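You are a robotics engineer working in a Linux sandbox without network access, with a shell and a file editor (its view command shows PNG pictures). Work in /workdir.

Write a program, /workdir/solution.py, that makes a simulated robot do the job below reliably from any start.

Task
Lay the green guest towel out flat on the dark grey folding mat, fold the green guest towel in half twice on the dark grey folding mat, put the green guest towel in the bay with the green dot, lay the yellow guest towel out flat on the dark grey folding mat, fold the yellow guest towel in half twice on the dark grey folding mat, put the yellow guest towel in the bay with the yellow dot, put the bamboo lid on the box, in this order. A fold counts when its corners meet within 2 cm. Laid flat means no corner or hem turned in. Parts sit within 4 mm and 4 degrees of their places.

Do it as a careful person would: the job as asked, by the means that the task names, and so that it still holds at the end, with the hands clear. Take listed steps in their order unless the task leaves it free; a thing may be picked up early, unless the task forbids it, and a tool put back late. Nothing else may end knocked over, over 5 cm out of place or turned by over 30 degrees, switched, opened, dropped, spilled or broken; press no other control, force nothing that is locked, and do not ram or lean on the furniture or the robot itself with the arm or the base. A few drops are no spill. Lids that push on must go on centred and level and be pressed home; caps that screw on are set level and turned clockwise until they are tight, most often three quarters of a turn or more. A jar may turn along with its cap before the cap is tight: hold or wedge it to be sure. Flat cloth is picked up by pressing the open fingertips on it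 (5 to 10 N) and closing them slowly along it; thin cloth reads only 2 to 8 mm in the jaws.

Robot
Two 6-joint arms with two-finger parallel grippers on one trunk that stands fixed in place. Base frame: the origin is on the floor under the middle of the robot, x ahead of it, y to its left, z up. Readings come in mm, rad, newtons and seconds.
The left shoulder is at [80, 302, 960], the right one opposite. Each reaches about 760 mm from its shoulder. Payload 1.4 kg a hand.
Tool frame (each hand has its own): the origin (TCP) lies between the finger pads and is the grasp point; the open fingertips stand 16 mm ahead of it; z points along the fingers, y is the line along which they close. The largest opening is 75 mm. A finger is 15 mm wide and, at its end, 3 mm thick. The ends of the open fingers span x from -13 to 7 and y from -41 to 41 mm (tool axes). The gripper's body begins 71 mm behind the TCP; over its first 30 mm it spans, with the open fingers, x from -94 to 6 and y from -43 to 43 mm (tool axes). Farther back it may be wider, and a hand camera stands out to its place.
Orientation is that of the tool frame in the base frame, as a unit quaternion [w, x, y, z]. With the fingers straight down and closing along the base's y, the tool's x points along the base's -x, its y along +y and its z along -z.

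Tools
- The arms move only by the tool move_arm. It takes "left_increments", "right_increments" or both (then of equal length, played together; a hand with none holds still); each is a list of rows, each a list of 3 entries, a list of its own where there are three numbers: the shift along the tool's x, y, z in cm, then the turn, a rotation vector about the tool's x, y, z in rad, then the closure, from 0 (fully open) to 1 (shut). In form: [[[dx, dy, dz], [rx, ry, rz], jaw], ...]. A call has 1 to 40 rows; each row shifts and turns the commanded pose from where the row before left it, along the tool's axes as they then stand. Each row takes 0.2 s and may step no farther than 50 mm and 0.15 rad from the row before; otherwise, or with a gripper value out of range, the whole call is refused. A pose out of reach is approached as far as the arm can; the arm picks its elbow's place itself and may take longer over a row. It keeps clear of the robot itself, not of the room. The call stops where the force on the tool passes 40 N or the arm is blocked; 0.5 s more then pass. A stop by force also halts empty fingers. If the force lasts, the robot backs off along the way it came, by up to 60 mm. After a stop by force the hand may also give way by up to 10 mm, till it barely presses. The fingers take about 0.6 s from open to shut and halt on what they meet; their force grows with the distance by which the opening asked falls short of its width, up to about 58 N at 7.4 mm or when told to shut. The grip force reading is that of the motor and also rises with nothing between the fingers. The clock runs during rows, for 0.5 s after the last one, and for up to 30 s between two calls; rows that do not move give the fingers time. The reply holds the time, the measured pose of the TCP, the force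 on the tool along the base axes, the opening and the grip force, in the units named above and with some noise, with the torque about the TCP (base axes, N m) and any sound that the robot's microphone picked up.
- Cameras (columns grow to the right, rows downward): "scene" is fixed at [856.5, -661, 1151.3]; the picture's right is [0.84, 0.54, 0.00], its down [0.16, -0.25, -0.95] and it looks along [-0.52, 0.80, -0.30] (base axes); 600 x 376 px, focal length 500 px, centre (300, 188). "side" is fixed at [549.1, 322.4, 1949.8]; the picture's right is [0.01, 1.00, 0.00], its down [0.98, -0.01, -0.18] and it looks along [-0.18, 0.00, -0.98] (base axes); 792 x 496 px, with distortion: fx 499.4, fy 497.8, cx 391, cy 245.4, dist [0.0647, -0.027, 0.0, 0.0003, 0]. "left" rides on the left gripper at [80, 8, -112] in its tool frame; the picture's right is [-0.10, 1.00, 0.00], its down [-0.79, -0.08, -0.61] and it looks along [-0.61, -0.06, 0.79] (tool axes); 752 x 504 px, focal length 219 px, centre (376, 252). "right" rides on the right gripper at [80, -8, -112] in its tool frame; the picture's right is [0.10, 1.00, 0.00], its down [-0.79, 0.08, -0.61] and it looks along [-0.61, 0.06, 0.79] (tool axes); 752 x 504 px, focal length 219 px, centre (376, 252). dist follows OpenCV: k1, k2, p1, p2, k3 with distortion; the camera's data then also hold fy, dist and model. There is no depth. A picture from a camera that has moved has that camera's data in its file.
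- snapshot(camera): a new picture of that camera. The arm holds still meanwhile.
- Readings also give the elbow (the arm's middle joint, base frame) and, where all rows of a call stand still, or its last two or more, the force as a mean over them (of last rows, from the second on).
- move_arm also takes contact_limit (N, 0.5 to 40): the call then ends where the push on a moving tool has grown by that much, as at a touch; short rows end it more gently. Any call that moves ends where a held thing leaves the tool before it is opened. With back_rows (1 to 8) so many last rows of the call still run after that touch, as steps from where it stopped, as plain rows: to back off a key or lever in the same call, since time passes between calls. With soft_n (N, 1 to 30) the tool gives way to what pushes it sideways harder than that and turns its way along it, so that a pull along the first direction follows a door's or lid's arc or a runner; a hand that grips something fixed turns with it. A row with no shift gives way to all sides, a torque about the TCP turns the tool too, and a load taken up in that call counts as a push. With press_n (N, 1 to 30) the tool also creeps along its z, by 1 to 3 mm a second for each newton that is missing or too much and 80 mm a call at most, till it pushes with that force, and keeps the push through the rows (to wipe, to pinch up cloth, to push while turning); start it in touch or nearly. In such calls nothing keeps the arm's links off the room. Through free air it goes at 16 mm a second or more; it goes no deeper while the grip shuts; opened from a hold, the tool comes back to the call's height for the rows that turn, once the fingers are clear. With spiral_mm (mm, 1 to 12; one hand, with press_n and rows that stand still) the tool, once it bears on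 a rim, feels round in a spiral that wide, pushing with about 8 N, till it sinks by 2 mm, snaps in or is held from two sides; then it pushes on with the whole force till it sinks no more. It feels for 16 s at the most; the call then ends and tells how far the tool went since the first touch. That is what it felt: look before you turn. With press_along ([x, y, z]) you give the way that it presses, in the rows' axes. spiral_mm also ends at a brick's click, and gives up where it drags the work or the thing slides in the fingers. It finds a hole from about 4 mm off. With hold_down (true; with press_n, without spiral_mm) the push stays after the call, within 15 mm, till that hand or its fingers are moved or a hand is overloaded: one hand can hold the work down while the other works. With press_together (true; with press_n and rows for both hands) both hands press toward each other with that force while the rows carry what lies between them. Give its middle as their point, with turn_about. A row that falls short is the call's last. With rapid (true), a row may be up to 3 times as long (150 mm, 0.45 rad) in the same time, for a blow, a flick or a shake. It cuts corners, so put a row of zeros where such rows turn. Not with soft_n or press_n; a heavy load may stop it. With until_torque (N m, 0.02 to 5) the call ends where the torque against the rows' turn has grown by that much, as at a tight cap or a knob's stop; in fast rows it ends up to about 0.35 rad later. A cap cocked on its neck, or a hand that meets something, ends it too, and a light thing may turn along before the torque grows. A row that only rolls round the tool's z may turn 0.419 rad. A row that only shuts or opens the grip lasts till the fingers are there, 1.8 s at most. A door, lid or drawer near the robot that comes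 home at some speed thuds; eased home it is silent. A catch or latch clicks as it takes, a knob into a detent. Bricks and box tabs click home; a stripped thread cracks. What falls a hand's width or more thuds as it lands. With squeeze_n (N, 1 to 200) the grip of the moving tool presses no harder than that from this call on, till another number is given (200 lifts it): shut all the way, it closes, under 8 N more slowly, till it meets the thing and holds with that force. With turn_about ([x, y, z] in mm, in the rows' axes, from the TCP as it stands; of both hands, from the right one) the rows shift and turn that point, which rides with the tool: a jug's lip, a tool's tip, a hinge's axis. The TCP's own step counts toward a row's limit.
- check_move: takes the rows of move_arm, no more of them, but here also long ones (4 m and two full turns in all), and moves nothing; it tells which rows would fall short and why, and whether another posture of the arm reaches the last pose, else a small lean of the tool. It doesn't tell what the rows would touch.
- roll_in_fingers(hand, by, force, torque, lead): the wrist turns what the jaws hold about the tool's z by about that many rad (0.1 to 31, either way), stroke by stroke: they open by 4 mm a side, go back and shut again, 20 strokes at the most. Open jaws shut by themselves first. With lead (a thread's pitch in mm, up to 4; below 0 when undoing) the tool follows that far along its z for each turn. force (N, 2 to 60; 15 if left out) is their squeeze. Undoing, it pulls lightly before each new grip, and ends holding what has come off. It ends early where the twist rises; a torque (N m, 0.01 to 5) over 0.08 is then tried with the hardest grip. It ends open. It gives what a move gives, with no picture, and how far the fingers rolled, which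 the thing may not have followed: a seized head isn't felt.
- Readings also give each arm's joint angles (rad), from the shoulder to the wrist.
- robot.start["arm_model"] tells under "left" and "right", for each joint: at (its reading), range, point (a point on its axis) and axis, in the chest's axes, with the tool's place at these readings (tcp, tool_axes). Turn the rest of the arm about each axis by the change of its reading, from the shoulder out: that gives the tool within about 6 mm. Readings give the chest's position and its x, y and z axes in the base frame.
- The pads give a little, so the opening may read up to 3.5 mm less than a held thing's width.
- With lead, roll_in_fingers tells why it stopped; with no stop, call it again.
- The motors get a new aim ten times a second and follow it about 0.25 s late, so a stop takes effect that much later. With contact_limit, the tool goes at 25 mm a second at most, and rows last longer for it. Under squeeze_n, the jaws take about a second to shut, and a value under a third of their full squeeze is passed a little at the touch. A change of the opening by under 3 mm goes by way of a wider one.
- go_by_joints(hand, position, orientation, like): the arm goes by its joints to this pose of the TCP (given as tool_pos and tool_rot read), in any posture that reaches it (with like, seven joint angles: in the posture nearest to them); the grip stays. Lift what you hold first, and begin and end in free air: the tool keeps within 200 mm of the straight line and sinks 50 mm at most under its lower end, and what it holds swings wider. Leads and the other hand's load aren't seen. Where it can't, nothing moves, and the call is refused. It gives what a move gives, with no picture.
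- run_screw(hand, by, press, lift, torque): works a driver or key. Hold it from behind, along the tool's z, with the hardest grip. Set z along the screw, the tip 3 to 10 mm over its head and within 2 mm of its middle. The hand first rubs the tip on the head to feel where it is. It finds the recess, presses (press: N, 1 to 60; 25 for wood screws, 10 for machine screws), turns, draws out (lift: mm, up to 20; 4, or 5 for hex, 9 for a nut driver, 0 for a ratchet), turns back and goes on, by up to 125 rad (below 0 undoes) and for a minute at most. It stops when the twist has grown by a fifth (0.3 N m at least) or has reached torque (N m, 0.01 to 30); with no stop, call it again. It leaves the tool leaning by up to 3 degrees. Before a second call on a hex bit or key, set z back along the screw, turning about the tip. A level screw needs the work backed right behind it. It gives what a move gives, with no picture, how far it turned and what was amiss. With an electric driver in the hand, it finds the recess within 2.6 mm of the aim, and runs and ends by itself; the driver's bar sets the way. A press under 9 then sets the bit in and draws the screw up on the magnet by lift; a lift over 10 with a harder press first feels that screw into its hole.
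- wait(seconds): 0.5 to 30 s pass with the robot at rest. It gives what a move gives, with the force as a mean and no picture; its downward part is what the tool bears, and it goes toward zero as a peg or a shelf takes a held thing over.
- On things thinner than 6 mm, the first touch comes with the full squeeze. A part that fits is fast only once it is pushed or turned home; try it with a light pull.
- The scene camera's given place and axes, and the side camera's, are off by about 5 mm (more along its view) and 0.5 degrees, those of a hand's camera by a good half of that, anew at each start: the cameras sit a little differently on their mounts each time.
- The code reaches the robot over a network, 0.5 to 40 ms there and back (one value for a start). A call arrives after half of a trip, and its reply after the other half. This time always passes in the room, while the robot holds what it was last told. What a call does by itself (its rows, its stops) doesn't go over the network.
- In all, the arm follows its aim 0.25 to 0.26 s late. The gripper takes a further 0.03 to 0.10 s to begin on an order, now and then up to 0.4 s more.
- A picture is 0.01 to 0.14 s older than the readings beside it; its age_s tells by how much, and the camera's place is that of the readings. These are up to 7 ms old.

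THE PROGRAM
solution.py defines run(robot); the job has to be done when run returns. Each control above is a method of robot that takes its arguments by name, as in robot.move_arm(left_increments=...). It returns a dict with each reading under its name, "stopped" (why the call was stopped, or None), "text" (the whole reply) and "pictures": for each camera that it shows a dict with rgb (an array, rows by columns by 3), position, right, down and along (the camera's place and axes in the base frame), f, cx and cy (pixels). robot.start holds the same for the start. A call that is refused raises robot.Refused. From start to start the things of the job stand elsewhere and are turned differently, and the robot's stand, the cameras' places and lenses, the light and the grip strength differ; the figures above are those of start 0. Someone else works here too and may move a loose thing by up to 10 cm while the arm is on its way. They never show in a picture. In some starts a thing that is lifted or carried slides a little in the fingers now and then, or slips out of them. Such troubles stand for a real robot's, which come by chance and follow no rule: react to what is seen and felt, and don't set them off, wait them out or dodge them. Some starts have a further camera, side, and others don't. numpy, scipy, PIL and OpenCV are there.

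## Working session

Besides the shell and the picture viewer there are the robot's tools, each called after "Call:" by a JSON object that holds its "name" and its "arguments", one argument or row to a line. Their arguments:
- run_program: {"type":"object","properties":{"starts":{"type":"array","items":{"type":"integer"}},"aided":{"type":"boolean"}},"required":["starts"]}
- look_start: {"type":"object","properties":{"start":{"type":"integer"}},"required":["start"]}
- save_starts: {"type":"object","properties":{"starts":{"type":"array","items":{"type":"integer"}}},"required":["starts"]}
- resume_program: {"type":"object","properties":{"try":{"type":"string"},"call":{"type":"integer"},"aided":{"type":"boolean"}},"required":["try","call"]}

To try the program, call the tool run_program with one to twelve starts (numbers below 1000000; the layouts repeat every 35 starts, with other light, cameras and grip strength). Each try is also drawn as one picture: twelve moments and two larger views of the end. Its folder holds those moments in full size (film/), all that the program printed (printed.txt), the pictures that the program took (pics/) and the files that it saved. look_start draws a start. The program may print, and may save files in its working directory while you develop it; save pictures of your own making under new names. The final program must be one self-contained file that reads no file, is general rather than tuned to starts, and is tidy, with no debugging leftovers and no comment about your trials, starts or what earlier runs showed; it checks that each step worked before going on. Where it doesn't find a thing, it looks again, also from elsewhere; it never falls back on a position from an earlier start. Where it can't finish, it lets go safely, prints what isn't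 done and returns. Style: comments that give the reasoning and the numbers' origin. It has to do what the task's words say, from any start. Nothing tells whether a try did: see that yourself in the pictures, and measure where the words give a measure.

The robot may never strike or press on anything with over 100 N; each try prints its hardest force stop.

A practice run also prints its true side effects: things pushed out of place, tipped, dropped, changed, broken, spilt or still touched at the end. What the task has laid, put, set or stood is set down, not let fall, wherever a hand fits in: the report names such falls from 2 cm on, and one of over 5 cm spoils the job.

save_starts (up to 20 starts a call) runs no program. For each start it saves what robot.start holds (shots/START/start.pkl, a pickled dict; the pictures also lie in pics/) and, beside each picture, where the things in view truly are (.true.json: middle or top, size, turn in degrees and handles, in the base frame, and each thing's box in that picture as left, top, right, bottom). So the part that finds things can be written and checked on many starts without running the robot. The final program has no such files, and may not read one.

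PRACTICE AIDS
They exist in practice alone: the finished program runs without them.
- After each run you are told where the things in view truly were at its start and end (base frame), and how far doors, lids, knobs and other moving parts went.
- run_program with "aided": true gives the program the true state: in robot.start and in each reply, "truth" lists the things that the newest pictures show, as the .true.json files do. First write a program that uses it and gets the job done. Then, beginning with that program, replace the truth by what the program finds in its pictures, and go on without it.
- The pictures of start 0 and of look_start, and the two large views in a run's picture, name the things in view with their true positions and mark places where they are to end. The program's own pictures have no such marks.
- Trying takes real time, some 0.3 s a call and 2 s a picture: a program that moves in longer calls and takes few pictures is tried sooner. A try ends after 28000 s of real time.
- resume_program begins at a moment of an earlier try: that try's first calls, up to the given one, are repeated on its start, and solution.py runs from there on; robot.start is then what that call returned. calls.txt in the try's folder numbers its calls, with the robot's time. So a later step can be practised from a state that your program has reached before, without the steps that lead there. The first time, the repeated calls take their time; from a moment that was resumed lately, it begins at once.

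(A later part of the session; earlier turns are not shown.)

```bash
cd /workdir && cat src/g_flat.py
```

```text
# ---------------------------------------------------------------------------------------------
# Laying a towel flat
# ---------------------------------------------------------------------------------------------

PINCH_WIDTH = 55.0      # less does not raise a pleat that the pads can take
PEEL_WIDTHS = (24.0, 31.0, 38.0, 45.0, PINCH_WIDTH)
ROUNDS = 40             # looks at a towel before it is given up
ELBOW_ROOM = 55.0       # round a flat towel, for the fingertip that stands beside it in the second fold
STRETCH_MOST = 330.0    # the diagonal, less the two pinches
SPAN = 255.0            # the side of a flat towel's outline, which takes in the cloth's thickness


class Grip:
    """A place to pinch a towel: at a corner, or on a hem."""

    def __init__(self, spot, inward, corner):
        self.spot, self.inward, self.corner = spot, inward, corner

    @classmethod
    def at_corner(cls, corner):
        """So far in that both open fingertips are on the cloth."""
        depth = np.clip(33 / np.tan(corner.angle / 2), 28, 55)
        return cls(corner.tip + depth * corner.inward, corner.inward, True)

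    @classmethod
    def on_hem(cls, shape, index):
        inward = np.cross(UP, unit(shape.at(index + 6) - shape.at(index - 6)))
        return cls(shape.at(index) + 28 * inward, inward, False)


def grip_choices(shape):
    """Ways to take the towel up, each with the odds that it helps.

    Hung from two neighbouring corners a towel falls open. Hung from a corner and a point of its hem it
    shows two such corners when laid down, and hung from anywhere its lowest point is a corner.
    """
    choices = []
    count = len(shape.outline)
    for corner in shape.corners:
        grip = Grip.at_corner(corner)
        choices.append((0.06 * corner.odds + 0.002, [grip]))
        for other in shape.corners:
            run = (other.index - corner.index) % count * SPACING
            if other is not corner and run < count * SPACING / 2 and 120 < dist(corner.tip, other.tip) < 1.1 * TOWEL:
                neighbours = 0.15 + 0.85 * np.exp(-((run - TOWEL) / (25 if run > TOWEL else 55)) ** 2)
                choices.append((corner.odds * other.odds * neighbours, [grip, Grip.at_corner(other)]))
        for way in (-1, 1):
            run = min(shape.hem(corner, way), 100) - 6
            if run * SPACING > 90:
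                choices.append((0.3 * corner.odds * ramp(run * SPACING, 30, 170), [grip, Grip.on_hem(shape, corner.index + way * run)]))
    return choices


def standing(stands, height, **rest):
    """stands: {arm: (spot, R)}. The waypoints with the fingertips this high over the spots."""
    return {arm: Way(touching(spot, R, height), R, **rest) for arm, (spot, R) in stands.items()}


class Spreader(Watcher):
    """Pinches towels, hangs them from one hand or two, and lays them down."""

    random = np.random.default_rng(0)

    def stances(self, arm, grip, leans=(0.15,)):
        """The ways in which a hand can stand on a grip: cost, yaw and orientation. A corner is best pinched across."""
        found = []
        for yaw in bearing(grip.inward) + np.arange(-6, 6) * np.pi / 6:
            if abs(wrap(yaw - arm.outward(grip.spot))) < 2:
                for lean in {level_lean(arm, grip.spot, yaw, self.blocks, PINCH_WIDTH, lean) for lean in leans} - {None}:
                    askew = abs(wrap(yaw - bearing(grip.inward), np.pi)) * grip.corner
                    found.append((0.6 * askew + 0.5 * abs(lean - 0.15), yaw, facing(yaw, lean)))
        return found

    def touch_down(self, stands, start, height, push):
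        """Lower the hands from start until they bear on the cloth with push. Returns how high each one stands.

        Near its shoulder an arm is so stiff that a few unforeseen layers would make 40 N: so it goes in steps
        worth 12 N, and stays where the cloth holds it up.
        """
        levels, going = dict.fromkeys(stands, start), list(stands)
        while going:
            for arm in going:
                levels[arm] = max(height, levels[arm] - 12 * arm.give())
            try:
                self.move({arm: standing(stands, levels[arm], push=push)[arm] for arm in going}, step=9, rest=1)
            except Trouble as trouble:
                # After a stop by force the hand barely presses: it takes up the push again where it is.
                self.note("touch", str(trouble))
                levels.update({arm: max(levels[arm], min(arm.tip[2] - TABLE - 2, levels[arm] + 12)) for arm in going})
                self.move({arm: standing(stands, levels[arm], push=push)[arm] for arm in going}, step=9, rest=1)
            held = {arm: arm.tip[2] - TABLE - 4 for arm in going}
            going = [arm for arm in going if levels[arm] > max(height, held[arm])]
            levels.update({arm: max(levels[arm], level) for arm, level in held.items()})
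        return levels

    def pinch(self, stands, width=PINCH_WIDTH, exact=False, height=0.0, push=PINCH_PUSH):
        """Press the open fingertips on the cloth, close them along it and lift a little. Returns where they touched."""
        def over(rise, **rest):
            return {arm: standing(stands, levels[arm] + rise, **rest)[arm] for arm in stands}

        self.reach(standing(stands, height + 70, width=width))
        for arm in stands:
            self.look(arm)          # calibrates the arm in this very posture
        start = height + (16 if exact else 30)
        self.move(standing(stands, start), step=30)
        self.settle(stands, 1.0 if exact else 4.0)
        levels = self.touch_down(stands, start, height, push)
        touched = {arm: arm.tip for arm in stands}
        try:
            # A row that moves a little lasts 0.2 s; one that only shuts would wait for the fingers.
            self.move(over(-0.3, width=0), rows=6, rest=2)
        except Trouble as trouble:
            # Cloth that shifts under the closing fingers can end the call; the pinch is good all the same.
            self.note("closing", str(trouble))
            self.move(over(0, width=0, push=push / 2), rows=4, rest=2)
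        self.move(over(12, push=0), rows=2)
        self.check_hold(stands)
        return touched

    def peel(self, stands, height=0.0):
        """Pinch the top layer only. The pleats of lower layers are lower, so the narrowest pinch that holds is taken."""
        for width in PEEL_WIDTHS[:-1]:
            with contextlib.suppress(Slip):
                return self.pinch(stands, width, height=height, push=5)
        return self.pinch(stands, PEEL_WIDTHS[-1], height=height)

    def check_hold(self, arms):
        if any(arm.width < 1.5 for arm in arms):
            raise Slip("the towel is not in the fingers")

    def release(self, arms, width=45.0):
        """Open, and draw the fingers back along themselves, then up."""
        self.move({arm: Way(width=width) for arm in arms}, rest=1)
        self.move({arm: [Way(p := arm.goal[0] - 35 * arm.goal[1][:, 2]), Way(p + 50 * UP)] for arm in arms}, step=30)

    def let_go(self):
        """After a mishap: lower what is still held onto the mat, open, and rise."""
        holding = [arm for arm in self.arms if arm.jaw > 0.9 and arm.width > 1.5]
        for ways in ({arm: Way(at(arm.goal[0], min(arm.goal[0][2], TABLE + 45)), push=0) for arm in holding},
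                     {arm: Way(width=PINCH_WIDTH, push=0) for arm in self.arms},
                     {arm: Way(at(arm.goal[0] + 30 * unit(arm.goal[0] - self.other(arm).goal[0]), max(arm.goal[0][2], 870)))
                      for arm in self.arms}):
            with contextlib.suppress(Trouble):
                if ways:
                    self.move(ways, step=30, rest=1)

    def recover(self, trouble):
        self.note("trouble", str(trouble))
        if isinstance(trouble, Snag):
            with contextlib.suppress(Trouble):
                self.pull_off(trouble.arm)
        self.let_go()

    def pull_off(self, caught):
        """Free a finger that a towel clings to: the other hand takes the hanging cloth and pulls it off.
        Where it takes it, and how the caught hand is turned, differs from try to try."""
        other = self.other(caught)
        top = self.work.point(-10, 0, 300)
        below = top - self.random.uniform(140, 190) * UP
        above, beside = facing(caught.outward(top), 0.8), facing(other.outward(top), 1.3)
        self.reach({caught: Way(top - TIP * above[:, 2], above, 0), other: Way(below - 120 * at(beside[:, 2], 0), beside, OPEN)})
        self.move({other: Way(below + 10 * at(beside[:, 2], 0))}, step=25, rest=2)
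        self.move({other: Way(width=0)}, rest=1)
        self.move({caught: Way(width=OPEN)})
        if other.width < 1.5:
            return
        # The soft arms pull with 30 N when told to stand 200 mm farther apart than the cloth allows.
        left, turn = heading(self.work.yaw + np.pi / 2), self.random.uniform(0, 1.2)
        self.move({arm: Way(self.work.point(-10, 220 * arm.side, 170), tipped(facing(self.work.yaw - turn * arm.side), -arm.side * left, 0.9))
                   for arm in self.arms}, step=12, rest=1)
        self.move({arm: Way(p := self.work.point(-20, 125 * arm.side, 170), arm.downward(p)) for arm in self.arms})

    def pair(self, middle, yaw, apart, turns, roll=0.0):
        """Both hands with their fingertips to the left and right of middle, in a frame that faces along yaw.

        turns are the hands' yaws in that frame; roll leans them ahead. They lean apart as far as they need to.
        """
        frame = rot(UP * yaw)
        for tilt in np.arange(0.1, 0.85, 0.1):
            ways = {}
            for arm in self.arms:
                tips = middle + frame[:, 1] * arm.side * apart / 2
                R = frame @ rot([0, -roll, 0]) @ rot([-arm.side * tilt, 0, 0]) @ facing(turns[arm])
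                R = arm.leaned(tips - TIP * R[:, 2], R)
                ways[arm] = Way(tips - TIP * R[:, 2], R)
            if arms_gap(*(arm_balls(arm, way.p, way.R) for arm, way in ways.items())) > 8:
                return ways
        raise Trouble("the hands would be too close")

    def move_pair(self, poses, **options):
        self.move({arm: [ways[arm] for ways in poses] for arm in self.arms}, **options)

    def pair_options(self, grips):
        """The ways for both hands to take two grips so that the towel will hang untwisted, best first.

        Each holds: cost, the gap between the arms, the stands, the yaw of the pair of hands, the side of them
        on which the towel lies, and each hand's yaw in that frame when it pinches and when the towel hangs.
        """
        found = []
        for taken in (dict(zip(self.arms, grips)), dict(zip(self.arms, grips[::-1]))):
            yaw = bearing(taken[self.left].spot - taken[self.right].spot) - np.pi / 2
            swing = wrap(self.work.yaw - yaw)
            if abs(swing) > 2.1:
                continue
            # The towel keeps its face up, so it will lie on that side of the hands on which it lies now.
            side = np.sign(sum(grip.inward for grip in grips) @ heading(yaw)) or 1
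            options = {}
            for arm, grip in taken.items():
                inward = bearing(vec(side, -arm.side * grip.corner))
                options[arm] = []
                for cost, hand_yaw, R in self.stances(arm, grip, (0.15, 0.45, 0.7)):
                    ahead = arm.outward(self.work.point(0, 100 * arm.side)) - self.work.yaw
                    wanted = wrap(hand_yaw - bearing(grip.inward) + inward - ahead)
                    turn = np.clip(wanted, -1.45, 1.45)
                    options[arm].append((cost + abs(wanted - turn), arm_balls(arm, touching(grip.spot, R), R),
                                         (grip.spot, R), (hand_yaw - yaw, ahead + turn)))
            for left, right in itertools.product(*options.values()):
                stands, turns = (dict(zip(self.arms, values)) for values in zip(left[2:], right[2:]))
                found.append((left[0] + right[0] + 0.3 * abs(swing), arms_gap(left[1], right[1]), stands, yaw, side, turns))
        return sorted(found, key=lambda option: option[0])

    def hoisting(self, stands, yaw, turns, top):
        """The poses by which both hands lift what they have pinched and bring it to top, side by side."""
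        spots = [spot for spot, _ in stands.values()]
        middle, apart = at(np.mean(spots, 0), TABLE + 85), min(dist(*spots), 175)
        swing = wrap(self.work.yaw - yaw)
        poses = [standing(stands, 85, width=0, push=0)]
        for t in np.linspace(0, 1, 3 + int(abs(swing) / 0.35))[1:]:
            p = at(middle + (top - middle) * t, middle[2] + (top - middle)[2] * min(1, 1.6 * t))
            poses.append(self.pair(p, yaw + swing * t, apart,
                                   {arm: last + (1 - t) * wrap(first - last) for arm, (first, last) in turns.items()}))
        return poses

    def hang_from_two(self, grips):
        """Pinch, lift, draw the towel taut between the hands and lay it over the work square.
        Returns False if the hands cannot take these grips."""
        # What hangs below the fingers: a side less the pinch from two corners, else up to most of the diagonal.
        length = 205 if all(grip.corner for grip in grips) else 260
        top = self.work.point(-20, 0, length + 45)
        least = 8
        for _, gap, stands, yaw, side, turns in self.pair_options(grips):
            if gap > least:
                with contextlib.suppress(Trouble):
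                    poses = self.hoisting(stands, yaw, turns, top)
                    # Friction may leave each hand some 6 mm nearer to the other.
                    nearer = {arm: (spot + 6 * unit(stands[self.other(arm)][0] - spot), R) for arm, (spot, R) in stands.items()}
                    if self.route(standing(stands, 70, width=PINCH_WIDTH), [standing(nearer, 0, push=PINCH_PUSH)] + poses):
                        break
                self.note("refused", gap)
                least = max(least + 2, min(gap, 60) + 6)        # try one with more room
        else:
            return False
        self.pinch(stands)
        self.move_pair(poses, step=35)
        turns = {arm: last for arm, (_, last) in turns.items()}
        # The arms are soft: they stay behind their command once the cloth is taut.
        for apart in np.arange(dist(self.left.tip, self.right.tip) + 20, STRETCH_MOST, 20):
            self.move(self.pair(top, self.work.yaw, apart, turns), rest=1)
            self.check_hold(self.arms)
            reached = dist(self.left.tip, self.right.tip)
            if reached < apart - 22:
                break
        self.note("taut", reached, apart, side)
        way = -side * heading(self.work.yaw)
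        for shift in (0, 15, 30, 50):
            end = self.work.p + 97 * way + shift * unit(self.mat.p - self.work.p)
            poses = [self.pair(p, self.work.yaw, reached + 8, turns) for p in laying_path(end, way, length)]
            if self.allows({arm: [ways[arm] for ways in poses] + [Way(width=45)] for arm in self.arms}):
                break
        self.move_pair(poses, step=30)
        self.check_hold(self.arms)
        self.release(self.arms)
        return True

    def pinch_with_one(self, grips, layered=False):
        """Pinch the first of these grips that a hand reaches, and return that arm; None if there is none."""
        for grip in grips:
            options = [(cost + dist(grip.spot, arm.foot) / 200 + 0.3 * abs(wrap(yaw - arm.outward(grip.spot))), arm, R)
                       for arm in self.arms for cost, yaw, R in self.stances(arm, grip)]
            for _, arm, R in sorted(options, key=lambda option: option[0])[:8]:
                stands = {arm: (grip.spot, R)}
                if self.route(standing(stands, 70, width=PINCH_WIDTH), [standing(stands, 0, push=PINCH_PUSH)]):
                    (self.peel if layered else self.pinch)(stands)
                    return arm
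        return None

    def trail(self, arm, end=None, way=None):
        """Lift what the hand holds and lay it out along way, so that a corner trails; by default across the work
        square toward the shoulder."""
        if end is None:
            way = -heading(self.work.yaw - arm.side * 0.9)
            end = self.work.p + 130 * way
        rise = 300 if self.box.covers(arm.tip) else 200
        path = [arm.nearer(p + TIP * UP, 1.1) for p in [at(arm.tip, TABLE + rise)] + laying_path(end, way, 310, slide=10)]
        self.move({arm: [Way(p, arm.downward(p)) for p in path]}, step=35)
        self.check_hold([arm])
        self.release([arm])

    def ranked(self, colour, choices, whim):
        """The choices of grips, best first. Near the other towel the fingers would take both. whim varies the order,
        lest a bad choice repeat."""
        def odds(choice):
            crowded = any(self.apart_from_other(colour, grip.spot) < 45 for grip in choice[1])
            return choice[0] * self.random.lognormal(0, whim) * (0.01 if crowded else 1)

        return [grips for _, grips in sorted(choices, key=odds, reverse=True)]

    def spread(self, colour, shape, whim, singly):
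        """One round of taking the towel up and laying it down."""
        for grips in self.ranked(colour, [choice for choice in grip_choices(shape) if len(choice[1]) == 1 or not singly], whim):
            self.note("choice", 0, [(g.spot, g.corner) for g in grips])
            if len(grips) == 2:
                if self.hang_from_two(grips):
                    return
            elif arm := self.pinch_with_one(grips, singly):
                self.trail(arm)
                return
        raise Trouble("no hand reaches the towel")

    def drag(self, spot, shift, width=0.0, push=3.0):
        """Press the fingertips on the cloth and slide it along; open ones stand across the way."""
        stop = spot + shift + 10 * unit(shift)      # the hand trails its command by about a centimetre while it rubs
        options = [(dist(spot, arm.foot) / 200 + abs(lean) + (2 * abs(wrap(yaw - bearing(shift), np.pi)) if width else abs(turn)),
                    arm, facing(yaw, lean))
                   for arm in self.arms for turn in np.arange(-1.5, 1.6, 0.25) for yaw in [arm.outward(spot) + turn]
                   for lean in [level_lean(arm, stop, yaw, self.blocks, width)]
                   if lean is not None and can_stand(arm, touching(spot, facing(yaw, lean)), facing(yaw, lean), self.blocks, width, push)]
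        for _, arm, R in sorted(options, key=lambda option: option[0])[:8]:
            stands = {arm: (spot, R)}
            if route := self.route(standing(stands, 70, width=width), [standing(stands, 0, push=push), standing({arm: (stop, R)}, 0)]):
                break
        else:
            raise Trouble("no hand reaches the towel")
        self.move(route, rest=1)
        self.move(standing(stands, 20), step=30)
        self.settle([arm], 3.0)
        level = self.touch_down(stands, 20, 0, push)[arm]
        self.move({arm: Way(touching(stop, R, level))}, step=12, rest=1)
        self.move({arm: [Way(arm.goal[0] - 10 * unit(shift), push=0), Way(touching(spot + shift, R, 70))]}, step=30)

    def intrusion(self, margin):
        """The way out, and how deep each point of the waiting towel's outline is in the work square and this margin."""
        outline = self.outlines.get(self.waiting, np.zeros((0, 3)))
        away = -self.boxward(self.mat) * self.mat.R[:, 1]
        return away, (TOWEL / 2 + margin - (outline - self.work.p) @ away) * self.work.covers(outline, margin)

    def make_room(self, whim):
        """Get the waiting towel out of the way: slide it a little, or lay it out, long and narrow, along the mat's edge."""
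        self.outlines.pop(self.waiting)
        try:
            shape = self.towel(self.waiting)
        except Lost:
            return                  # it lies under the other one
        away, depths = self.intrusion(ELBOW_ROOM)
        self.note("room", self.waiting, shape, depths.max())
        deepest = shape.outline[depths > depths.max() - 15].mean(0)
        if depths.max() > 45:
            way = self.mat.R[:, 0] * -np.sign(self.mat.R[0, 0])
            end = self.mat.p + (MAT[1] - 75) * away + 150 * way
            while end[0] < 295:     # nearer than this, the hand would meet the robot
                end = end - 5 * way
            choices = [choice for choice in grip_choices(shape) if len(choice[1]) == 1]
            if arm := self.pinch_with_one(grip for grip, in self.ranked(self.waiting, choices, whim)):
                self.trail(arm, end, way)
                self.places[self.waiting] = end - 130 * way
                self.outlines.pop(self.waiting)
                return
        if depths.max() > 0:
            self.drag(deepest + 30 * unit(away + unit(shape.middle - deepest)), away * min(depths.max() + 10, 70), OPEN)

    def smooth(self, shape, tips):
        """Slack shows as two corners being too near each other: draw out the corner that is most so."""
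        short = slack(tips)
        spans = tips[:, None] - tips
        pulls = (spans * (short / np.maximum(np.linalg.norm(spans, axis=2), 1))[..., None]).sum(1)
        k = np.linalg.norm(pulls, axis=1).argmax()
        self.drag(tips[k] + 24 * unit(shape.middle - tips[k]), unit(pulls[k]) * (short[k].max() + 5))

    def lay_flat(self, colour, folded=False):
        """Returns the corners of the flat towel."""
        areas, slacks, clearings = [], [], 0
        for _ in range(ROUNDS):
            try:
                shape = self.towel(colour)
                tips = shape.square()
                self.note("shape", colour, shape, tips)
                margin = ELBOW_ROOM if tips is not None or not areas else 10
                if clearings < 5 and self.intrusion(margin)[1].max(initial=0) > 10:
                    clearings += 1
                    self.make_room(0.1 * clearings)
                    continue
                if tips is not None:
                    way = self.work.p - shape.middle
                    astray = not (shape.whole and self.mat.covers(tips).all() and self.box.gap(tips) > 30)
                    if np.linalg.norm(way) > (12 if astray else 65):
                        # Pulled by its leading edge, it stays flat.
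                        self.drag(shape.middle + 90 * unit(way), unit(way) * min(np.linalg.norm(way), 90), OPEN)
                        continue
                    slacks.append(slack(tips).sum())
                    gaining = len(slacks) < 3 or slacks[-1] < 0.85 * slacks[-3]
                    if slack(tips).max() < (6 if gaining else 10) and self.mat.covers(tips).all():
                        return tips
                    if gaining:
                        self.smooth(shape, tips)
                        continue
                # Pinched through both layers, a towel that lies doubled is laid down doubled again and again.
                areas.append(shape.area / TOWEL ** 2)
                doubled = (len(areas) >= 3 and np.ptp(areas[-3:]) < 0.07 and areas[-1] < 0.7) or (folded and len(areas) == 1)
                slacks = []
                self.places[colour] = self.work.p
                self.spread(colour, shape, min(0.06 * len(areas), 0.6), doubled)
            except Lost:
                raise
            except Trouble as trouble:
                self.recover(trouble)
        raise Trouble(f"the {colour} towel does not lie flat")


def slack(tips):
    """By how much each two of four corners are nearer to each other than those of a flat towel."""
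    flat = SPAN * np.sqrt([np.roll((0, 1, 2, 1), k) for k in range(4)])
    return np.maximum(flat - np.linalg.norm(tips[:, None] - tips, axis=2), 0)


def laying_path(end, way, length, slide=35.0):
    """Fingertip places that lay down a cloth hanging by length. They follow an arc that sets out level, so the
    lower hem is dragged from the moment it meets the table and cannot curl under."""
    steps = ((-50, length + 25), (0, length), (0.3 * length, 0.9 * length), (0.6 * length, 0.72 * length),
             (0.9 * length, 0.44 * length), (length + slide / 2, 35), (length + slide, 12))
    return [at(end + way * (x - length - slide), TABLE + z) for x, z in steps]
```

```bash
cd /workdir && cat src/h_fold.py
```

```text
# ---------------------------------------------------------------------------------------------
# Folding
# ---------------------------------------------------------------------------------------------

# A towel lifted along its middle line hangs in two equal halves, and is folded once it is laid down on
# one of them. Rows: how far short of the crest's place, the fingertips' height, the hand's roll. The long
# drag keeps the hems from curling under, and the roll turns the pinch the way the crest will lie.
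FOLD_PATH = ((205, 130, 0.2), (175, 106, 0.3), (125, 86, 0.45), (75, 56, 0.7), (35, 28, 0.9), (0, 18, 0.9))
FIRST_BIAS = 6.5        # makes up for the hands landing some 4 mm short, and leaves the lower half a little longer
# Layers lie 6 mm apart, so in the second fold the outer one falls short by some 18 mm at the end that is turned.
# A slightly slanted first fold lets it stick out there beforehand, which shares that among the two ends.
FIRST_SLANT = 2.5

# The second fold turns one end of the strip over onto the other, which keeps its layers from slipping.
# Rows: share of the way, the fingertips' height, share of the roll.
TURN_PATH = ((0.12, 60, 0.5), (0.35, 95, 1.5), (0.55, 100, 2.1), (0.75, 78, 2.0), (0.95, 45, 1.5), (1, 30, 1))
TURN_ROLL = 0.55
END_WIDTH = 56.0
END_FLAP = 39.0         # from the end to the inner fingertip: a shorter flap slips out, a longer one stays bent back
END_DEPTH = 45.0        # from the hems, whose corners matter; the creased side follows by itself
END_TILT = 0.2          # with one fingertip on the layers, this brings the other one down onto the mat
END_EXTRA = 8.0         # the turned end is carried this much beyond its place, as it falls back when it is let go
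LAYER = 6.0             # height of one layer


class Folder(Spreader):
    """Folds a flat towel in half twice."""

    tolerance = 0.0         # how far apart the corners that show may be in the present try

    def first_fold(self, colour, tips):
        """Each hand takes the middle of a side; the crest is laid toward the robot. Returns the strip, x to its hems."""
        middles = (tips + np.roll(tips, -1, 0)) / 2
        options = []
        for k in range(4):
            across = unit(middles[k] - middles[k - 2])
            ahead = np.cross(across, UP)
            stands = {}
            for arm, edge in zip(self.arms, (middles[k], middles[k - 2])):
                spot = edge - 22 * arm.side * across + (FIRST_BIAS + FIRST_SLANT * arm.side * self.boxward(self.work)) * ahead
                yaw = bearing(-arm.side * across)
                lean = level_lean(arm, spot, yaw, self.blocks, PINCH_WIDTH, 0.3)
                if lean is not None:
                    stands[arm] = spot, facing(yaw, lean)
            if len(stands) == 2:
                options.append((wrap(self.work.yaw - bearing(ahead)), stands))
        for swing, stands in sorted(options, key=lambda option: abs(option[0])):
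            crest, poses = self.doubling(stands, swing)
            if poses:
                break
        else:
            raise Trouble("the hands do not reach the towel's sides")
        self.pinch(stands, exact=True)
        self.note("pinched", stands)
        self.move_pair(poses, step=25)
        self.check_hold(stands)
        # Drawn out level, the lower fingers do not lift the crest again.
        self.move({arm: Way(width=35) for arm in stands}, rest=1)
        self.move({arm: Way(arm.goal[0] - 25 * heading(self.work.yaw) + 4 * UP) for arm in stands}, step=12)
        self.move({arm: [Way(p := arm.goal[0] - 15 * arm.goal[1][:, 2]), Way(p + 50 * UP)] for arm in stands}, step=30)
        self.places[colour] = crest + TOWEL / 4 * heading(self.work.yaw)
        strip = self.find_strip(colour)
        for end in (strip.R[:, 1], -strip.R[:, 1]):
            # What the first fold is off by, the second one inherits.
            corner = at(strip.point(strip.half[0], 0) + strip.half[1] * end, TABLE + 2 * LAYER)
            self.check_corners(self.open_corners(colour, corner, strip.R[:, 0], end, LAYER), self.tolerance - 2)
        return strip

    def find_strip(self, colour):
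        shape = self.towel(colour, close=True)
        strip, filled = shape.rectangle(self.work.yaw)
        self.note("folded", colour, 1, shape, strip, filled)
        if abs(strip.half[0] * 2 - 128) > 9 or abs(strip.half[1] * 2 - SPAN) > 10 or abs(filled - 1) > 0.06:
            raise Trouble("the first fold is not even")
        return strip

    def doubling(self, stands, swing):
        """The place for the crest, as near to that in the work square as the rolled hands have room, and the poses
        that lift the cloth at the stands, turn it by swing and lay it down there. No poses if there is no room."""
        middle = np.mean([spot for spot, _ in stands.values()], 0)
        way, turn = -heading(self.work.yaw), rot(UP * swing)
        wanted = self.work.p + 100 * way
        while wanted[0] < 375:      # the rolled hands need this much room behind them
            wanted = wanted - 5 * way

        def laying(crest, short, height, roll):
            return standing({arm: (crest - short * way + turn @ (spot - middle), tipped(turn @ R, -way, roll))
                             for arm, (spot, R) in stands.items()}, height)

        def has_room(crest):
            return all(can_stand(arm, end.p - back * end.R[:, 2], end.R, self.blocks, OPEN)
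                       for short in (0, -25) for arm, end in laying(crest, short, *FOLD_PATH[-1][1:]).items()
                       for back in (0, 15))

        shifts = [short * -way + beside * np.cross(UP, way) for short in range(0, 131, 10) for beside in range(-90, 91, 10)]
        for crest in itertools.islice(filter(has_room, wanted + sorted(shifts, key=np.linalg.norm)), 0, 30, 5):
            poses = [standing(stands, 125, width=0, push=0)] + [laying(crest, *row) for row in FOLD_PATH]
            if self.route(standing(stands, 70, width=PINCH_WIDTH), [standing(stands, 0, push=PINCH_PUSH)] + poses):
                return crest, poses
        return wanted, None

    def second_fold(self, colour, strip):
        """One hand pinches an end of the strip, one fingertip on it and one beyond it, and lays it on the other end.
        Returns the stack, x to its hems, and the direction of its open end."""
        options = []
        for arm, side in itertools.product(self.arms, (1, -1)):
            way = side * strip.R[:, 1]
            edge = strip.point(strip.half[0] - END_DEPTH, 0) - strip.half[1] * way
            spot = edge + (END_FLAP - END_WIDTH / 2) * way
            crowded = self.apart_from_other(colour, spot - END_WIDTH / 2 * way) < 20
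            for lean in {level_lean(arm, spot, strip.yaw, self.blocks, END_WIDTH, lean) for lean in (0, 0.3, 0.6)} - {None}:
                cost = dist(strip.p + 30 * way, arm.foot) / 300 + abs(lean) + 3 * crowded + 2 * (side != self.boxward(self.work))
                options.append((cost, arm, way, edge, spot, facing(strip.yaw, lean)))
        for _, arm, way, edge, spot, R in sorted(options, key=lambda option: option[0]):
            stands = {arm: (spot, tipped(R, way, END_TILT))}
            over, away = turning(spot, edge + (2 * strip.half[1] - END_FLAP - 18) * way, R)
            if self.route(standing(stands, 70, width=END_WIDTH),
                          [standing(stands, 0, push=PINCH_PUSH)] + [{arm: pose} for pose in over + away]):
                break
        else:
            raise Trouble("no hand reaches an end of the strip")
        touched = self.pinch(stands, END_WIDTH, exact=True, height=3, push=8)[arm]
        if arm.width < 5:       # the doubled flap is four thicknesses of 2 mm
            raise Slip("the end of the strip is not wholly in the fingers")
        # The inner fingertip has drawn the whole strip along with it, and lifts the flap between it and the end.
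        flap = (touched - edge) @ way + END_WIDTH / 2
        start, hems = arm.tip, strip.R[:, 0]
        end = start + (2 * strip.half[1] - 2 * flap + arm.width / 2 + END_EXTRA) * way
        self.note("stage", "pinched", arm, way, hems)
        self.move({arm: turning(start, end, R)[0][:-2]}, step=20, rest=1)
        # The pull has also swung the strip a little: see where the hems of the resting end have got to.
        resting = self.outer_corner(colour, self.look(arm), end + flap * way + END_DEPTH * hems, way + hems)
        self.note("stage", "top", arm, way, hems, resting, end)
        end = end + ((resting - end) @ hems - END_DEPTH) * hems
        over, away = turning(start, end, R)
        self.move({arm: over[-2:]}, step=20)
        self.settle([arm], 2.5)
        self.check_hold([arm])
        self.note("end", arm, way, flap, arm.tip - touched)
        self.note("stage", "laid", arm, way, hems)
        self.move({arm: away[0]}, rest=1)
        self.move({arm: away[1:]}, step=11)
        self.places[colour] = strip.p + TOWEL / 5 * way
        stack, way = self.find_stack(colour, strip.yaw, way)
        corner = at(stack.point(stack.half[0] - 3, 0) + stack.half[1] * way, TABLE + 4.3 * LAYER)
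        corners = self.open_corners(colour, corner, stack.R[:, 0], way, 2 * LAYER)
        self.note("resting", resting)
        # The resting corners may be hidden now; where they were seen before is good to about 4 mm.
        self.check_corners(np.vstack([corners, resting + 4 * unit(corners.mean(0) - resting) * (1, 1, 0)]), self.tolerance)
        return stack, way

    def find_stack(self, colour, yaw, way):
        shape = self.towel(colour, close=True)
        stack, filled = shape.rectangle(yaw)
        way = stack.R[:, 1] * np.sign(stack.R[:, 1] @ way)
        self.note("folded", colour, 2, shape, stack, filled)
        self.note("layers", colour, stack.R[:, 0], way, "F2")
        if np.abs(stack.half * 2 - 131).max() > 25 or abs(filled - 1) > 0.14:
            raise Trouble("the second fold is not even")
        return stack, way

    def outer_corner(self, colour, view, near, outward):
        """The corner of the towel's outline that points outward near that place; the place itself if none is seen."""
        with contextlib.suppress(Trouble):
            shape = towel_shape([view], colour, Block(near, self.work.yaw, (130, 130), TABLE), self.blocks, 10)
            for corner in shape.corners:
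                if dist(corner.tip, near) < 30 and corner.inward @ unit(outward) < -0.85 and not corner.hidden:
                    return corner.tip
        return near

    def open_corners(self, colour, corner, hems, end, drop):
        """The corners that show near that one, of which the lower ones lie by about drop below it. From a little
        outside, each layer's edge shows as a dark band; where that is out of reach, it is looked at from farther in."""
        boxed = self.box.covers(corner)
        for outward, height in itertools.product((12, 0, -20, -45), (215, 190) if boxed else (175,)):
            with contextlib.suppress(Trouble):
                view = self.peer(corner - 10 * (hems + end), (outward + 10) * (hems + end), height)
                self.note("closeup", colour, corner, hems, end, boxed, drop, outward)
                corners = Closeup(view, colour, corner, hems, end, boxed).corners(drop)
                self.note("corners", corners)
                return corners
        raise Trouble("the folded towel's corners cannot be made out")

    def check_corners(self, corners, tolerance):
        self.note("apart", farthest(corners), tolerance)
        if farthest(corners) > tolerance:
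            raise Trouble(f"the towel's corners lie {farthest(corners):.0f} mm apart")

    def fold_twice(self, colour, tips):
        """Returns the stack, x to its hems, and the direction of its open end."""
        strip = self.first_fold(colour, tips)
        for _ in range(2):
            try:
                return self.second_fold(colour, strip)
            except Slip as slip:
                self.recover(slip)
                strip = self.find_strip(colour)
        return self.second_fold(colour, strip)


def turning(start, end, R):
    """The waypoints that carry a pinched end from start over to end, and those that then draw the fingers out of it."""
    way = unit(at(end - start, 0))

    def pose(spot, height, roll, width):
        rolled = tipped(R, -way, roll * TURN_ROLL)
        return Way(touching(spot, rolled, height), rolled, width, 0)

    return ([pose(start + (end - start) * share, height, roll, 0) for share, height, roll in TURN_PATH],
            [pose(end + beyond * way, height, roll, 40) for beyond, height, roll in ((0, 30, 1), (32, 44, 0.7), (70, 64, 0.4), (73, 105, 0))])
```

```bash
cd /workdir && cat src/i_pack.py src/j_job.py
```

```text
# ---------------------------------------------------------------------------------------------
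# Box and lid
# ---------------------------------------------------------------------------------------------

STACK_WIDTH, STACK_FLAP = 66.0, 50.0        # as END_WIDTH and END_FLAP, for twice as many layers
STACK_ASIDE = 28.0                          # from the middle of the open end toward the corners
STACK_SKEW = 0.19                           # held off its middle, the stack hangs askew by this angle
# How far short of its place the pinched end is, and how high over the table; the stack hangs by 105 mm.
STOW_PATH = ((72, 108), (50, 86), (22, 61), (0, 34), (0, 26))


def walls(box):
    """The box's sides and its divider."""
    long, short = CASE
    return ([Block(box.point(0, y * (short - WALL / 2)), box.yaw, (long, WALL / 2), BOX_TOP) for y in (-1, 1)]
            + [Block(box.point(x * (long - WALL / 2), 0), box.yaw, (WALL / 2, short), BOX_TOP) for x in (-1, 0, 1)])


def inner_fingertip(stack, end):
    """Where it stands on a stack that is to be taken up, from the stack's middle."""
    return (stack.half[1] - STACK_FLAP) * end + STACK_ASIDE * stack.R[:, 0]


class Packer(Folder):
    """Puts folded towels into the box, and the lid on it."""

    open_corner = None      # of the towel last laid in a bay: the directions of its hems and of its open end

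    def bay(self, colour):
        return self.box.point(-BAY if colour == "green" else BAY, 0)

    def find_box(self):
        views = []
        for turn in (0, 0.35, -0.35):
            views += self.survey(self.box.p, turn)
            with contextlib.suppress(Trouble):
                self.box = self.box_in(views)
                return
        raise Trouble("the box was not found")

    def put_away(self, colour, stack, end):
        """A stack that no hand can take to its bay from where it lies is first slid to the nearest place where one can."""
        self.find_box()
        for _ in range(3):
            if self.stow(colour, stack, end):
                return
            shifts = sorted((self.mat.R @ vec(x, y, 0) for x in range(-120, 121, 40) for y in range(-120, 121, 40)), key=np.linalg.norm)
            for shift in shifts[1:]:
                there = Block(stack.p + shift, stack.yaw, stack.half, TABLE)
                if (self.mat.covers(there.corners()).all() and self.apart_from_other(colour, there.p) > 100
                        and self.stowing(colour, there, end)):
                    break
            else:
                break
            self.note("slide", shift)
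            self.drag(stack.p + 20 * unit(shift), shift + 10 * unit(shift), 50, 5)
            self.places[colour] = there.p
            stack, end = self.find_stack(colour, stack.yaw, end)
        raise Trouble("no hand reaches both the folded towel and its bay")

    def stowing(self, colour, stack, end):
        """The best way to take a stack to its bay, None if there is none: the hand's stand on the stack, its waypoints
        to over the bay, down into it and out again, and the turn from the stack's place to the bay."""
        hems, inner = stack.R[:, 0], inner_fingertip(stack, end)
        spot = stack.p + inner + STACK_WIDTH / 2 * end
        skew = STACK_SKEW * np.sign(np.cross(end, hems)[2])
        options = []
        for arm, yaw in itertools.product(self.arms, (stack.yaw, stack.yaw + np.pi)):
            take = level_lean(arm, spot, yaw, self.blocks, STACK_WIDTH + 8, 0, 8)
            for quarter, ahead in itertools.product(range(4 * (take is not None)), (6, 2, -2)):
                # It lands centred if the pinch comes down 6 mm ahead of its place; the walls may not leave room for that.
                turn = wrap(self.box.yaw + quarter * np.pi / 2 - stack.yaw)
                grip = self.bay(colour) + rot(UP * turn) @ (inner + ahead * end - 5 * hems)
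                way = rot(UP * (turn + skew)) @ end
                put = level_lean(arm, grip + 18 * way, yaw + turn + skew, walls(self.box), 45, take, 24)
                if put is not None:
                    options.append((abs(take) + abs(put) + 0.3 * abs(turn) - 0.03 * ahead, arm, facing(yaw, take),
                                    facing(yaw + turn + skew, put), grip, way, rot(UP * turn)))
        for cost, arm, take, put, grip, way, turn in sorted(options, key=lambda option: option[0]):
            stands = {arm: (spot, tipped(take, -end, END_TILT))}
            over = [Way(touching(spot - 35 * end, take, 70), take, 0, 0), Way(touching(spot - 80 * end, take, 185), take),
                    Way(touching(grip - 72 * way, put, 185), put)]
            down = [Way(touching(grip - short * way, put, height), put) for short, height in STOW_PATH]
            # The inner finger stays while they open, so that the flap can only fall outward.
            out = [Way(touching(grip + beyond * way, put, height), put, 45) for beyond, height in ((18, 26), (26, 86), (26, 136))]
            with self.among(walls(self.box) + [self.lid]):
                if self.route(standing(stands, 70, width=STACK_WIDTH),
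                              [standing(stands, 8, push=9)] + [{arm: pose} for pose in over + down + out]):
                    self.note('stow', arm.name, cost, take[:, 2], put[:, 2], turn[0], (grip - self.bay(colour)) @ turn @ end)
                    return stands, over, down, out, turn
        return None

    def stow(self, colour, stack, end):
        """Pinch the stack's open end as that of the strip before, which locks its four layers together near their
        corners. It hangs from there, and is laid into its bay with the creased side first."""
        stowing = self.stowing(colour, stack, end)
        if stowing is None:
            return False
        stands, over, down, out, turn = stowing
        arm, = stands
        self.pinch(stands, STACK_WIDTH, height=8, push=9)
        self.places[colour] = self.work.p
        with self.among(walls(self.box)):
            try:
                self.move({arm: over}, step=30, rest=1)
                self.check_hold([arm])
                self.look(arm)
                self.note("over bay", colour, turn @ stack.R[:, 0], turn @ end)
                self.settle([arm], 2.0)
                self.move({arm: down}, step=15)
                self.settle([arm], 3.0)
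            except Trouble:
                if arm.width > 1.5:
                    self.trail(arm)
                raise
            self.open_corner = turn @ stack.R[:, 0], turn @ end
            self.move({arm: out[0]}, rows=4, rest=1)
            self.move({arm: out[1:]}, step=15)
        self.outlines.pop(colour)
        self.note("stowed", colour, *self.open_corner)
        return True

    def check_bay(self, colour):
        corner = at(self.bay(colour) + 60 * sum(self.open_corner), BOX_FLOOR + 4.3 * LAYER)
        self.check_corners(self.open_corners(colour, corner, *self.open_corner, 2 * LAYER), self.tolerance)

    def take_out(self, colour):
        """Pinch the top layer in the bay, toward its corner, and lay the towel out on the mat."""
        spot = self.bay(colour) + 15 * sum(self.open_corner or ())
        options = [(abs(lean) + dist(spot, arm.foot) / 1000, arm, facing(yaw, lean)) for arm in self.arms
                   for yaw in self.box.yaw + np.arange(4) * np.pi / 2
                   for lean in [level_lean(arm, spot, yaw, walls(self.box), PINCH_WIDTH, 0.1, 12)] if lean is not None]
        if not options:
            raise Trouble("no hand reaches into the bay")
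        _, arm, R = min(options, key=lambda option: option[0])
        with self.among(walls(self.box)):
            self.peel({arm: (spot, R)}, 14)
            self.places[colour], self.open_corner = self.work.p, None
            self.trail(arm)

    def find_lid(self, rise=0.0):
        """Look at the lid from above and from the side; if it is not where it was, over the whole table."""
        arm = min(self.arms, key=lambda arm: dist(self.lid.p, arm.foot))
        views = []
        for x, y, z, yaw, lean in ((-20, -90 * arm.side, 230, 0.5 * arm.side, 0.3), (-10, 0, 200, 0, 0.25)):
            p = at(self.lid.p, TABLE + z + rise) + self.work.R @ vec(x, y, 0)
            p = arm.nearer(vec(max(p[0], 280), p[1], p[2]), 0.6)
            self.reach({arm: Way(p, arm.downward(p, self.work.yaw + yaw, lean), OPEN, 0)})
            views.append(self.look(arm))
        try:
            self.lid = self.lid_in(views, Block(self.lid.p, self.lid.yaw, (320, 240), TABLE), rise, [] if rise else [self.box])
        except Trouble:
            if rise:
                raise
            views = [view for y in (-250, 0, 250) for view in self.survey(self.mat.point(0, y))]
            self.lid = self.lid_in(views, self.whole_table(), 0, [self.box])

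    def knob_stands(self, arm, lid, rise=0.0):
        """The hand's poses on the knob, in the lid's frame, that it can reach there: fingertips 5 mm over the plate."""
        poses = []
        for lean in np.arange(-0.3, 0.76, 0.075):
            for turn in (0, np.pi):
                R = facing(turn, lean)
                p = UP * (PLUG + PLATE + 5) - TIP * R[:, 2] + 3 * R[:, 0]
                if all(can_stand(arm, lid.point(*p) + UP * (rise + up), lid.R @ R, [], 45) for up in (0, 45)):
                    poses.append((round(lean, 3), p, R))
        return poses

    def lid_grip(self, rise, target, target_rise):
        """The arm and its pose on the knob with which the lid can be taken to target; None if no arm reaches both."""
        options = [(abs(lean - 0.1) + dist(target.p, arm.foot) / 1000, arm, p, R, goal) for arm in self.arms
                   for lean, p, R in self.knob_stands(arm, self.lid, rise)
                   for goal in (target, Block(target.p, target.yaw + np.pi, CASE, target.top))
                   if any(np.allclose(R, other) for _, _, other in self.knob_stands(arm, goal, target_rise))]
        return min(options, key=lambda option: option[0])[1:] if options else None

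    def move_lid(self, rise, target, target_rise):
        """Carry the lid by its knob, low over the table, from rise to target. False if no arm reaches both."""
        grip = self.lid_grip(rise, target, target_rise)
        if grip is None:
            return False
        arm, p, R, goal = grip
        start = self.lid

        def holding(lid, height, **rest):
            return {arm: Way(lid.point(*p) + UP * height, lid.R @ R, **rest)}

        def beside_box(lid):
            """Next to the box, on the side where that lid is."""
            return Block(self.box.point(0, np.sign(self.box.local(lid.p)[1]) * (2 * CASE[1] + 35)), goal.yaw, CASE, TABLE)

        with self.among([]):
            self.reach(holding(start, rise + 70, width=50))
            self.look(arm)
            self.move(holding(start, rise + 25), step=25)
            self.settle([arm], 1.0)
            self.move(holding(start, rise), rows=3)
            self.settle([arm], 1.5)
            self.move({arm: Way(width=0)}, rest=1)
            self.note("knob", arm.width)
            if not 12 < arm.width < 28:
                raise Trouble("the knob is not in the fingers")
            try:
                # The arm sags by some 12 mm under the lid.
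                self.move(holding(start, rise + 35), step=15)
                if rise:
                    self.move(holding(beside_box(goal), rise + 35), step=20)
                if target_rise:
                    self.move(holding(beside_box(start), 35), step=25)
                    self.move(holding(beside_box(start), target_rise + 35), step=15)
                self.move(holding(goal, target_rise + 35), step=20, rest=1)
                self.settle([arm], 1.0)
                self.look(arm)
                self.note("lifted", arm)
                self.move(holding(goal, target_rise + PLUG + 4), step=10)
                self.settle([arm], 0.7)
                self.note("lifted", arm)
                self.move(holding(goal, target_rise, push=15 if target_rise else 3), rows=5, rest=1)
                self.note("lifted", arm)
            finally:
                # Wherever the carrying ended, the lid is under the hand.
                held_p, held_R = arm.pose
                turn = held_R @ R.T
                self.lid = Block(held_p - turn @ p, bearing(turn[:, 0]), CASE, TABLE + PLUG + PLATE)
                self.lid.top += SEAT * self.box.covers(self.lid.p)
            self.move({arm: Way(width=50, push=0)}, rest=1)
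            self.move(holding(goal, target_rise + 70), step=25)
        return True

    def press_lid(self):
        """Press either end of the lid home with the fingertips. Returns how far each end stands over its seat."""
        heights = []
        seated = BOX_TOP + PLATE - TABLE
        for x in (-130, 130):
            spot = self.box.point(x, 0)
            arm = min(self.arms, key=lambda arm: dist(spot, arm.foot))
            while spot[0] < 285:        # nearer than this, the hand would meet the robot
                spot = spot + 5 * unit(self.box.p - spot)
            stands = {arm: (spot, arm.leaned(at(spot, BOX_TOP + 70), facing(arm.outward(spot), 0.1), 0.3))}
            self.reach(standing(stands, seated + 55, width=0, push=0))
            self.look(arm)
            with self.among([]):
                self.move(standing(stands, seated + 15), step=25)
                self.move(standing(stands, seated + 3, push=12), rows=4, rest=1)
                heights.append(arm.tip[2] - TABLE - seated)
                self.move(standing(stands, seated + 55, push=0), rows=3)
        self.note("pressed", *heights)
        return heights

    def lid_sits(self):
        heights = self.press_lid()
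        self.find_lid(SEAT)
        # A lid whose plug is on the rim stands 8 mm higher.
        return max(heights) < 4.5 and dist(self.lid.p, self.box.p) < 4 and abs(wrap(self.lid.yaw - self.box.yaw, np.pi)) < 0.04

    def put_lid_on(self):
        """Where no arm reaches both the lid and the box, or the lid does not sit, it goes by way of the mat."""
        stopover = Block(self.work.p, self.box.yaw, CASE, TABLE)
        for _ in range(8):
            try:
                if self.box.covers(self.lid.p):
                    if self.lid_sits():
                        return
                    self.move_lid(SEAT, stopover, 0)
                    continue
                self.find_lid()
                if self.lid_grip(0, self.box, SEAT):
                    self.find_box()
                if not (self.move_lid(0, self.box, SEAT) or self.move_lid(0, stopover, 0)):
                    break
            except Trouble as trouble:
                self.recover(trouble)
        raise Trouble("the lid is not on the box")


# ---------------------------------------------------------------------------------------------
# The job
# ---------------------------------------------------------------------------------------------

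# How far apart the corners that show may be, try by try. Hidden ones add some 2 mm, so the task's 20 mm are met by
# the first figures; the last ones settle for less rather than leave the towel out of the box.
TOLERANCES = (17,) * 6 + (18, 18, 19, 20, 25, 60)


class Job(Packer):

    def do_towel(self, colour, waiting):
        """Flat, folded twice, into its bay; whatever comes out uneven is begun again from the flat towel."""
        self.waiting, self.open_corner = waiting, None
        self.work = self.choose_work()
        self.note("work", self.mat.local(self.work.p)[:2])
        folded = boxed = False
        for self.tolerance in TOLERANCES:
            try:
                if boxed:
                    boxed = False
                    self.take_out(colour)
                tips = self.lay_flat(colour, folded)
                folded = True
                self.put_away(colour, *self.fold_twice(colour, tips))
                boxed = True
                self.check_bay(colour)
                return
            except Trouble as trouble:
                # A towel that is not on the table has slipped out of the fingers in its bay.
                boxed = boxed or (folded and isinstance(trouble, Lost))
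                self.recover(trouble)
        raise Trouble(f"the {colour} towel is not folded and in its bay")

    def work_through(self):
        steps = [("finding the mat, the box and the lid", self.get_bearings),
                 ("the green towel", lambda: self.do_towel("green", "yellow")),
                 ("the yellow towel", lambda: self.do_towel("yellow", None)),
                 ("the lid", self.put_lid_on)]
        for k, (_, step) in enumerate(steps):
            try:
                step()
            except Trouble as trouble:
                self.recover(trouble)
                print(f"Stopped: {trouble}. Not done: {', '.join(name for name, _ in steps[k:])}.")
                break
        with contextlib.suppress(Trouble):
            self.reach({})


def run(robot):
    Job(robot).work_through()
```

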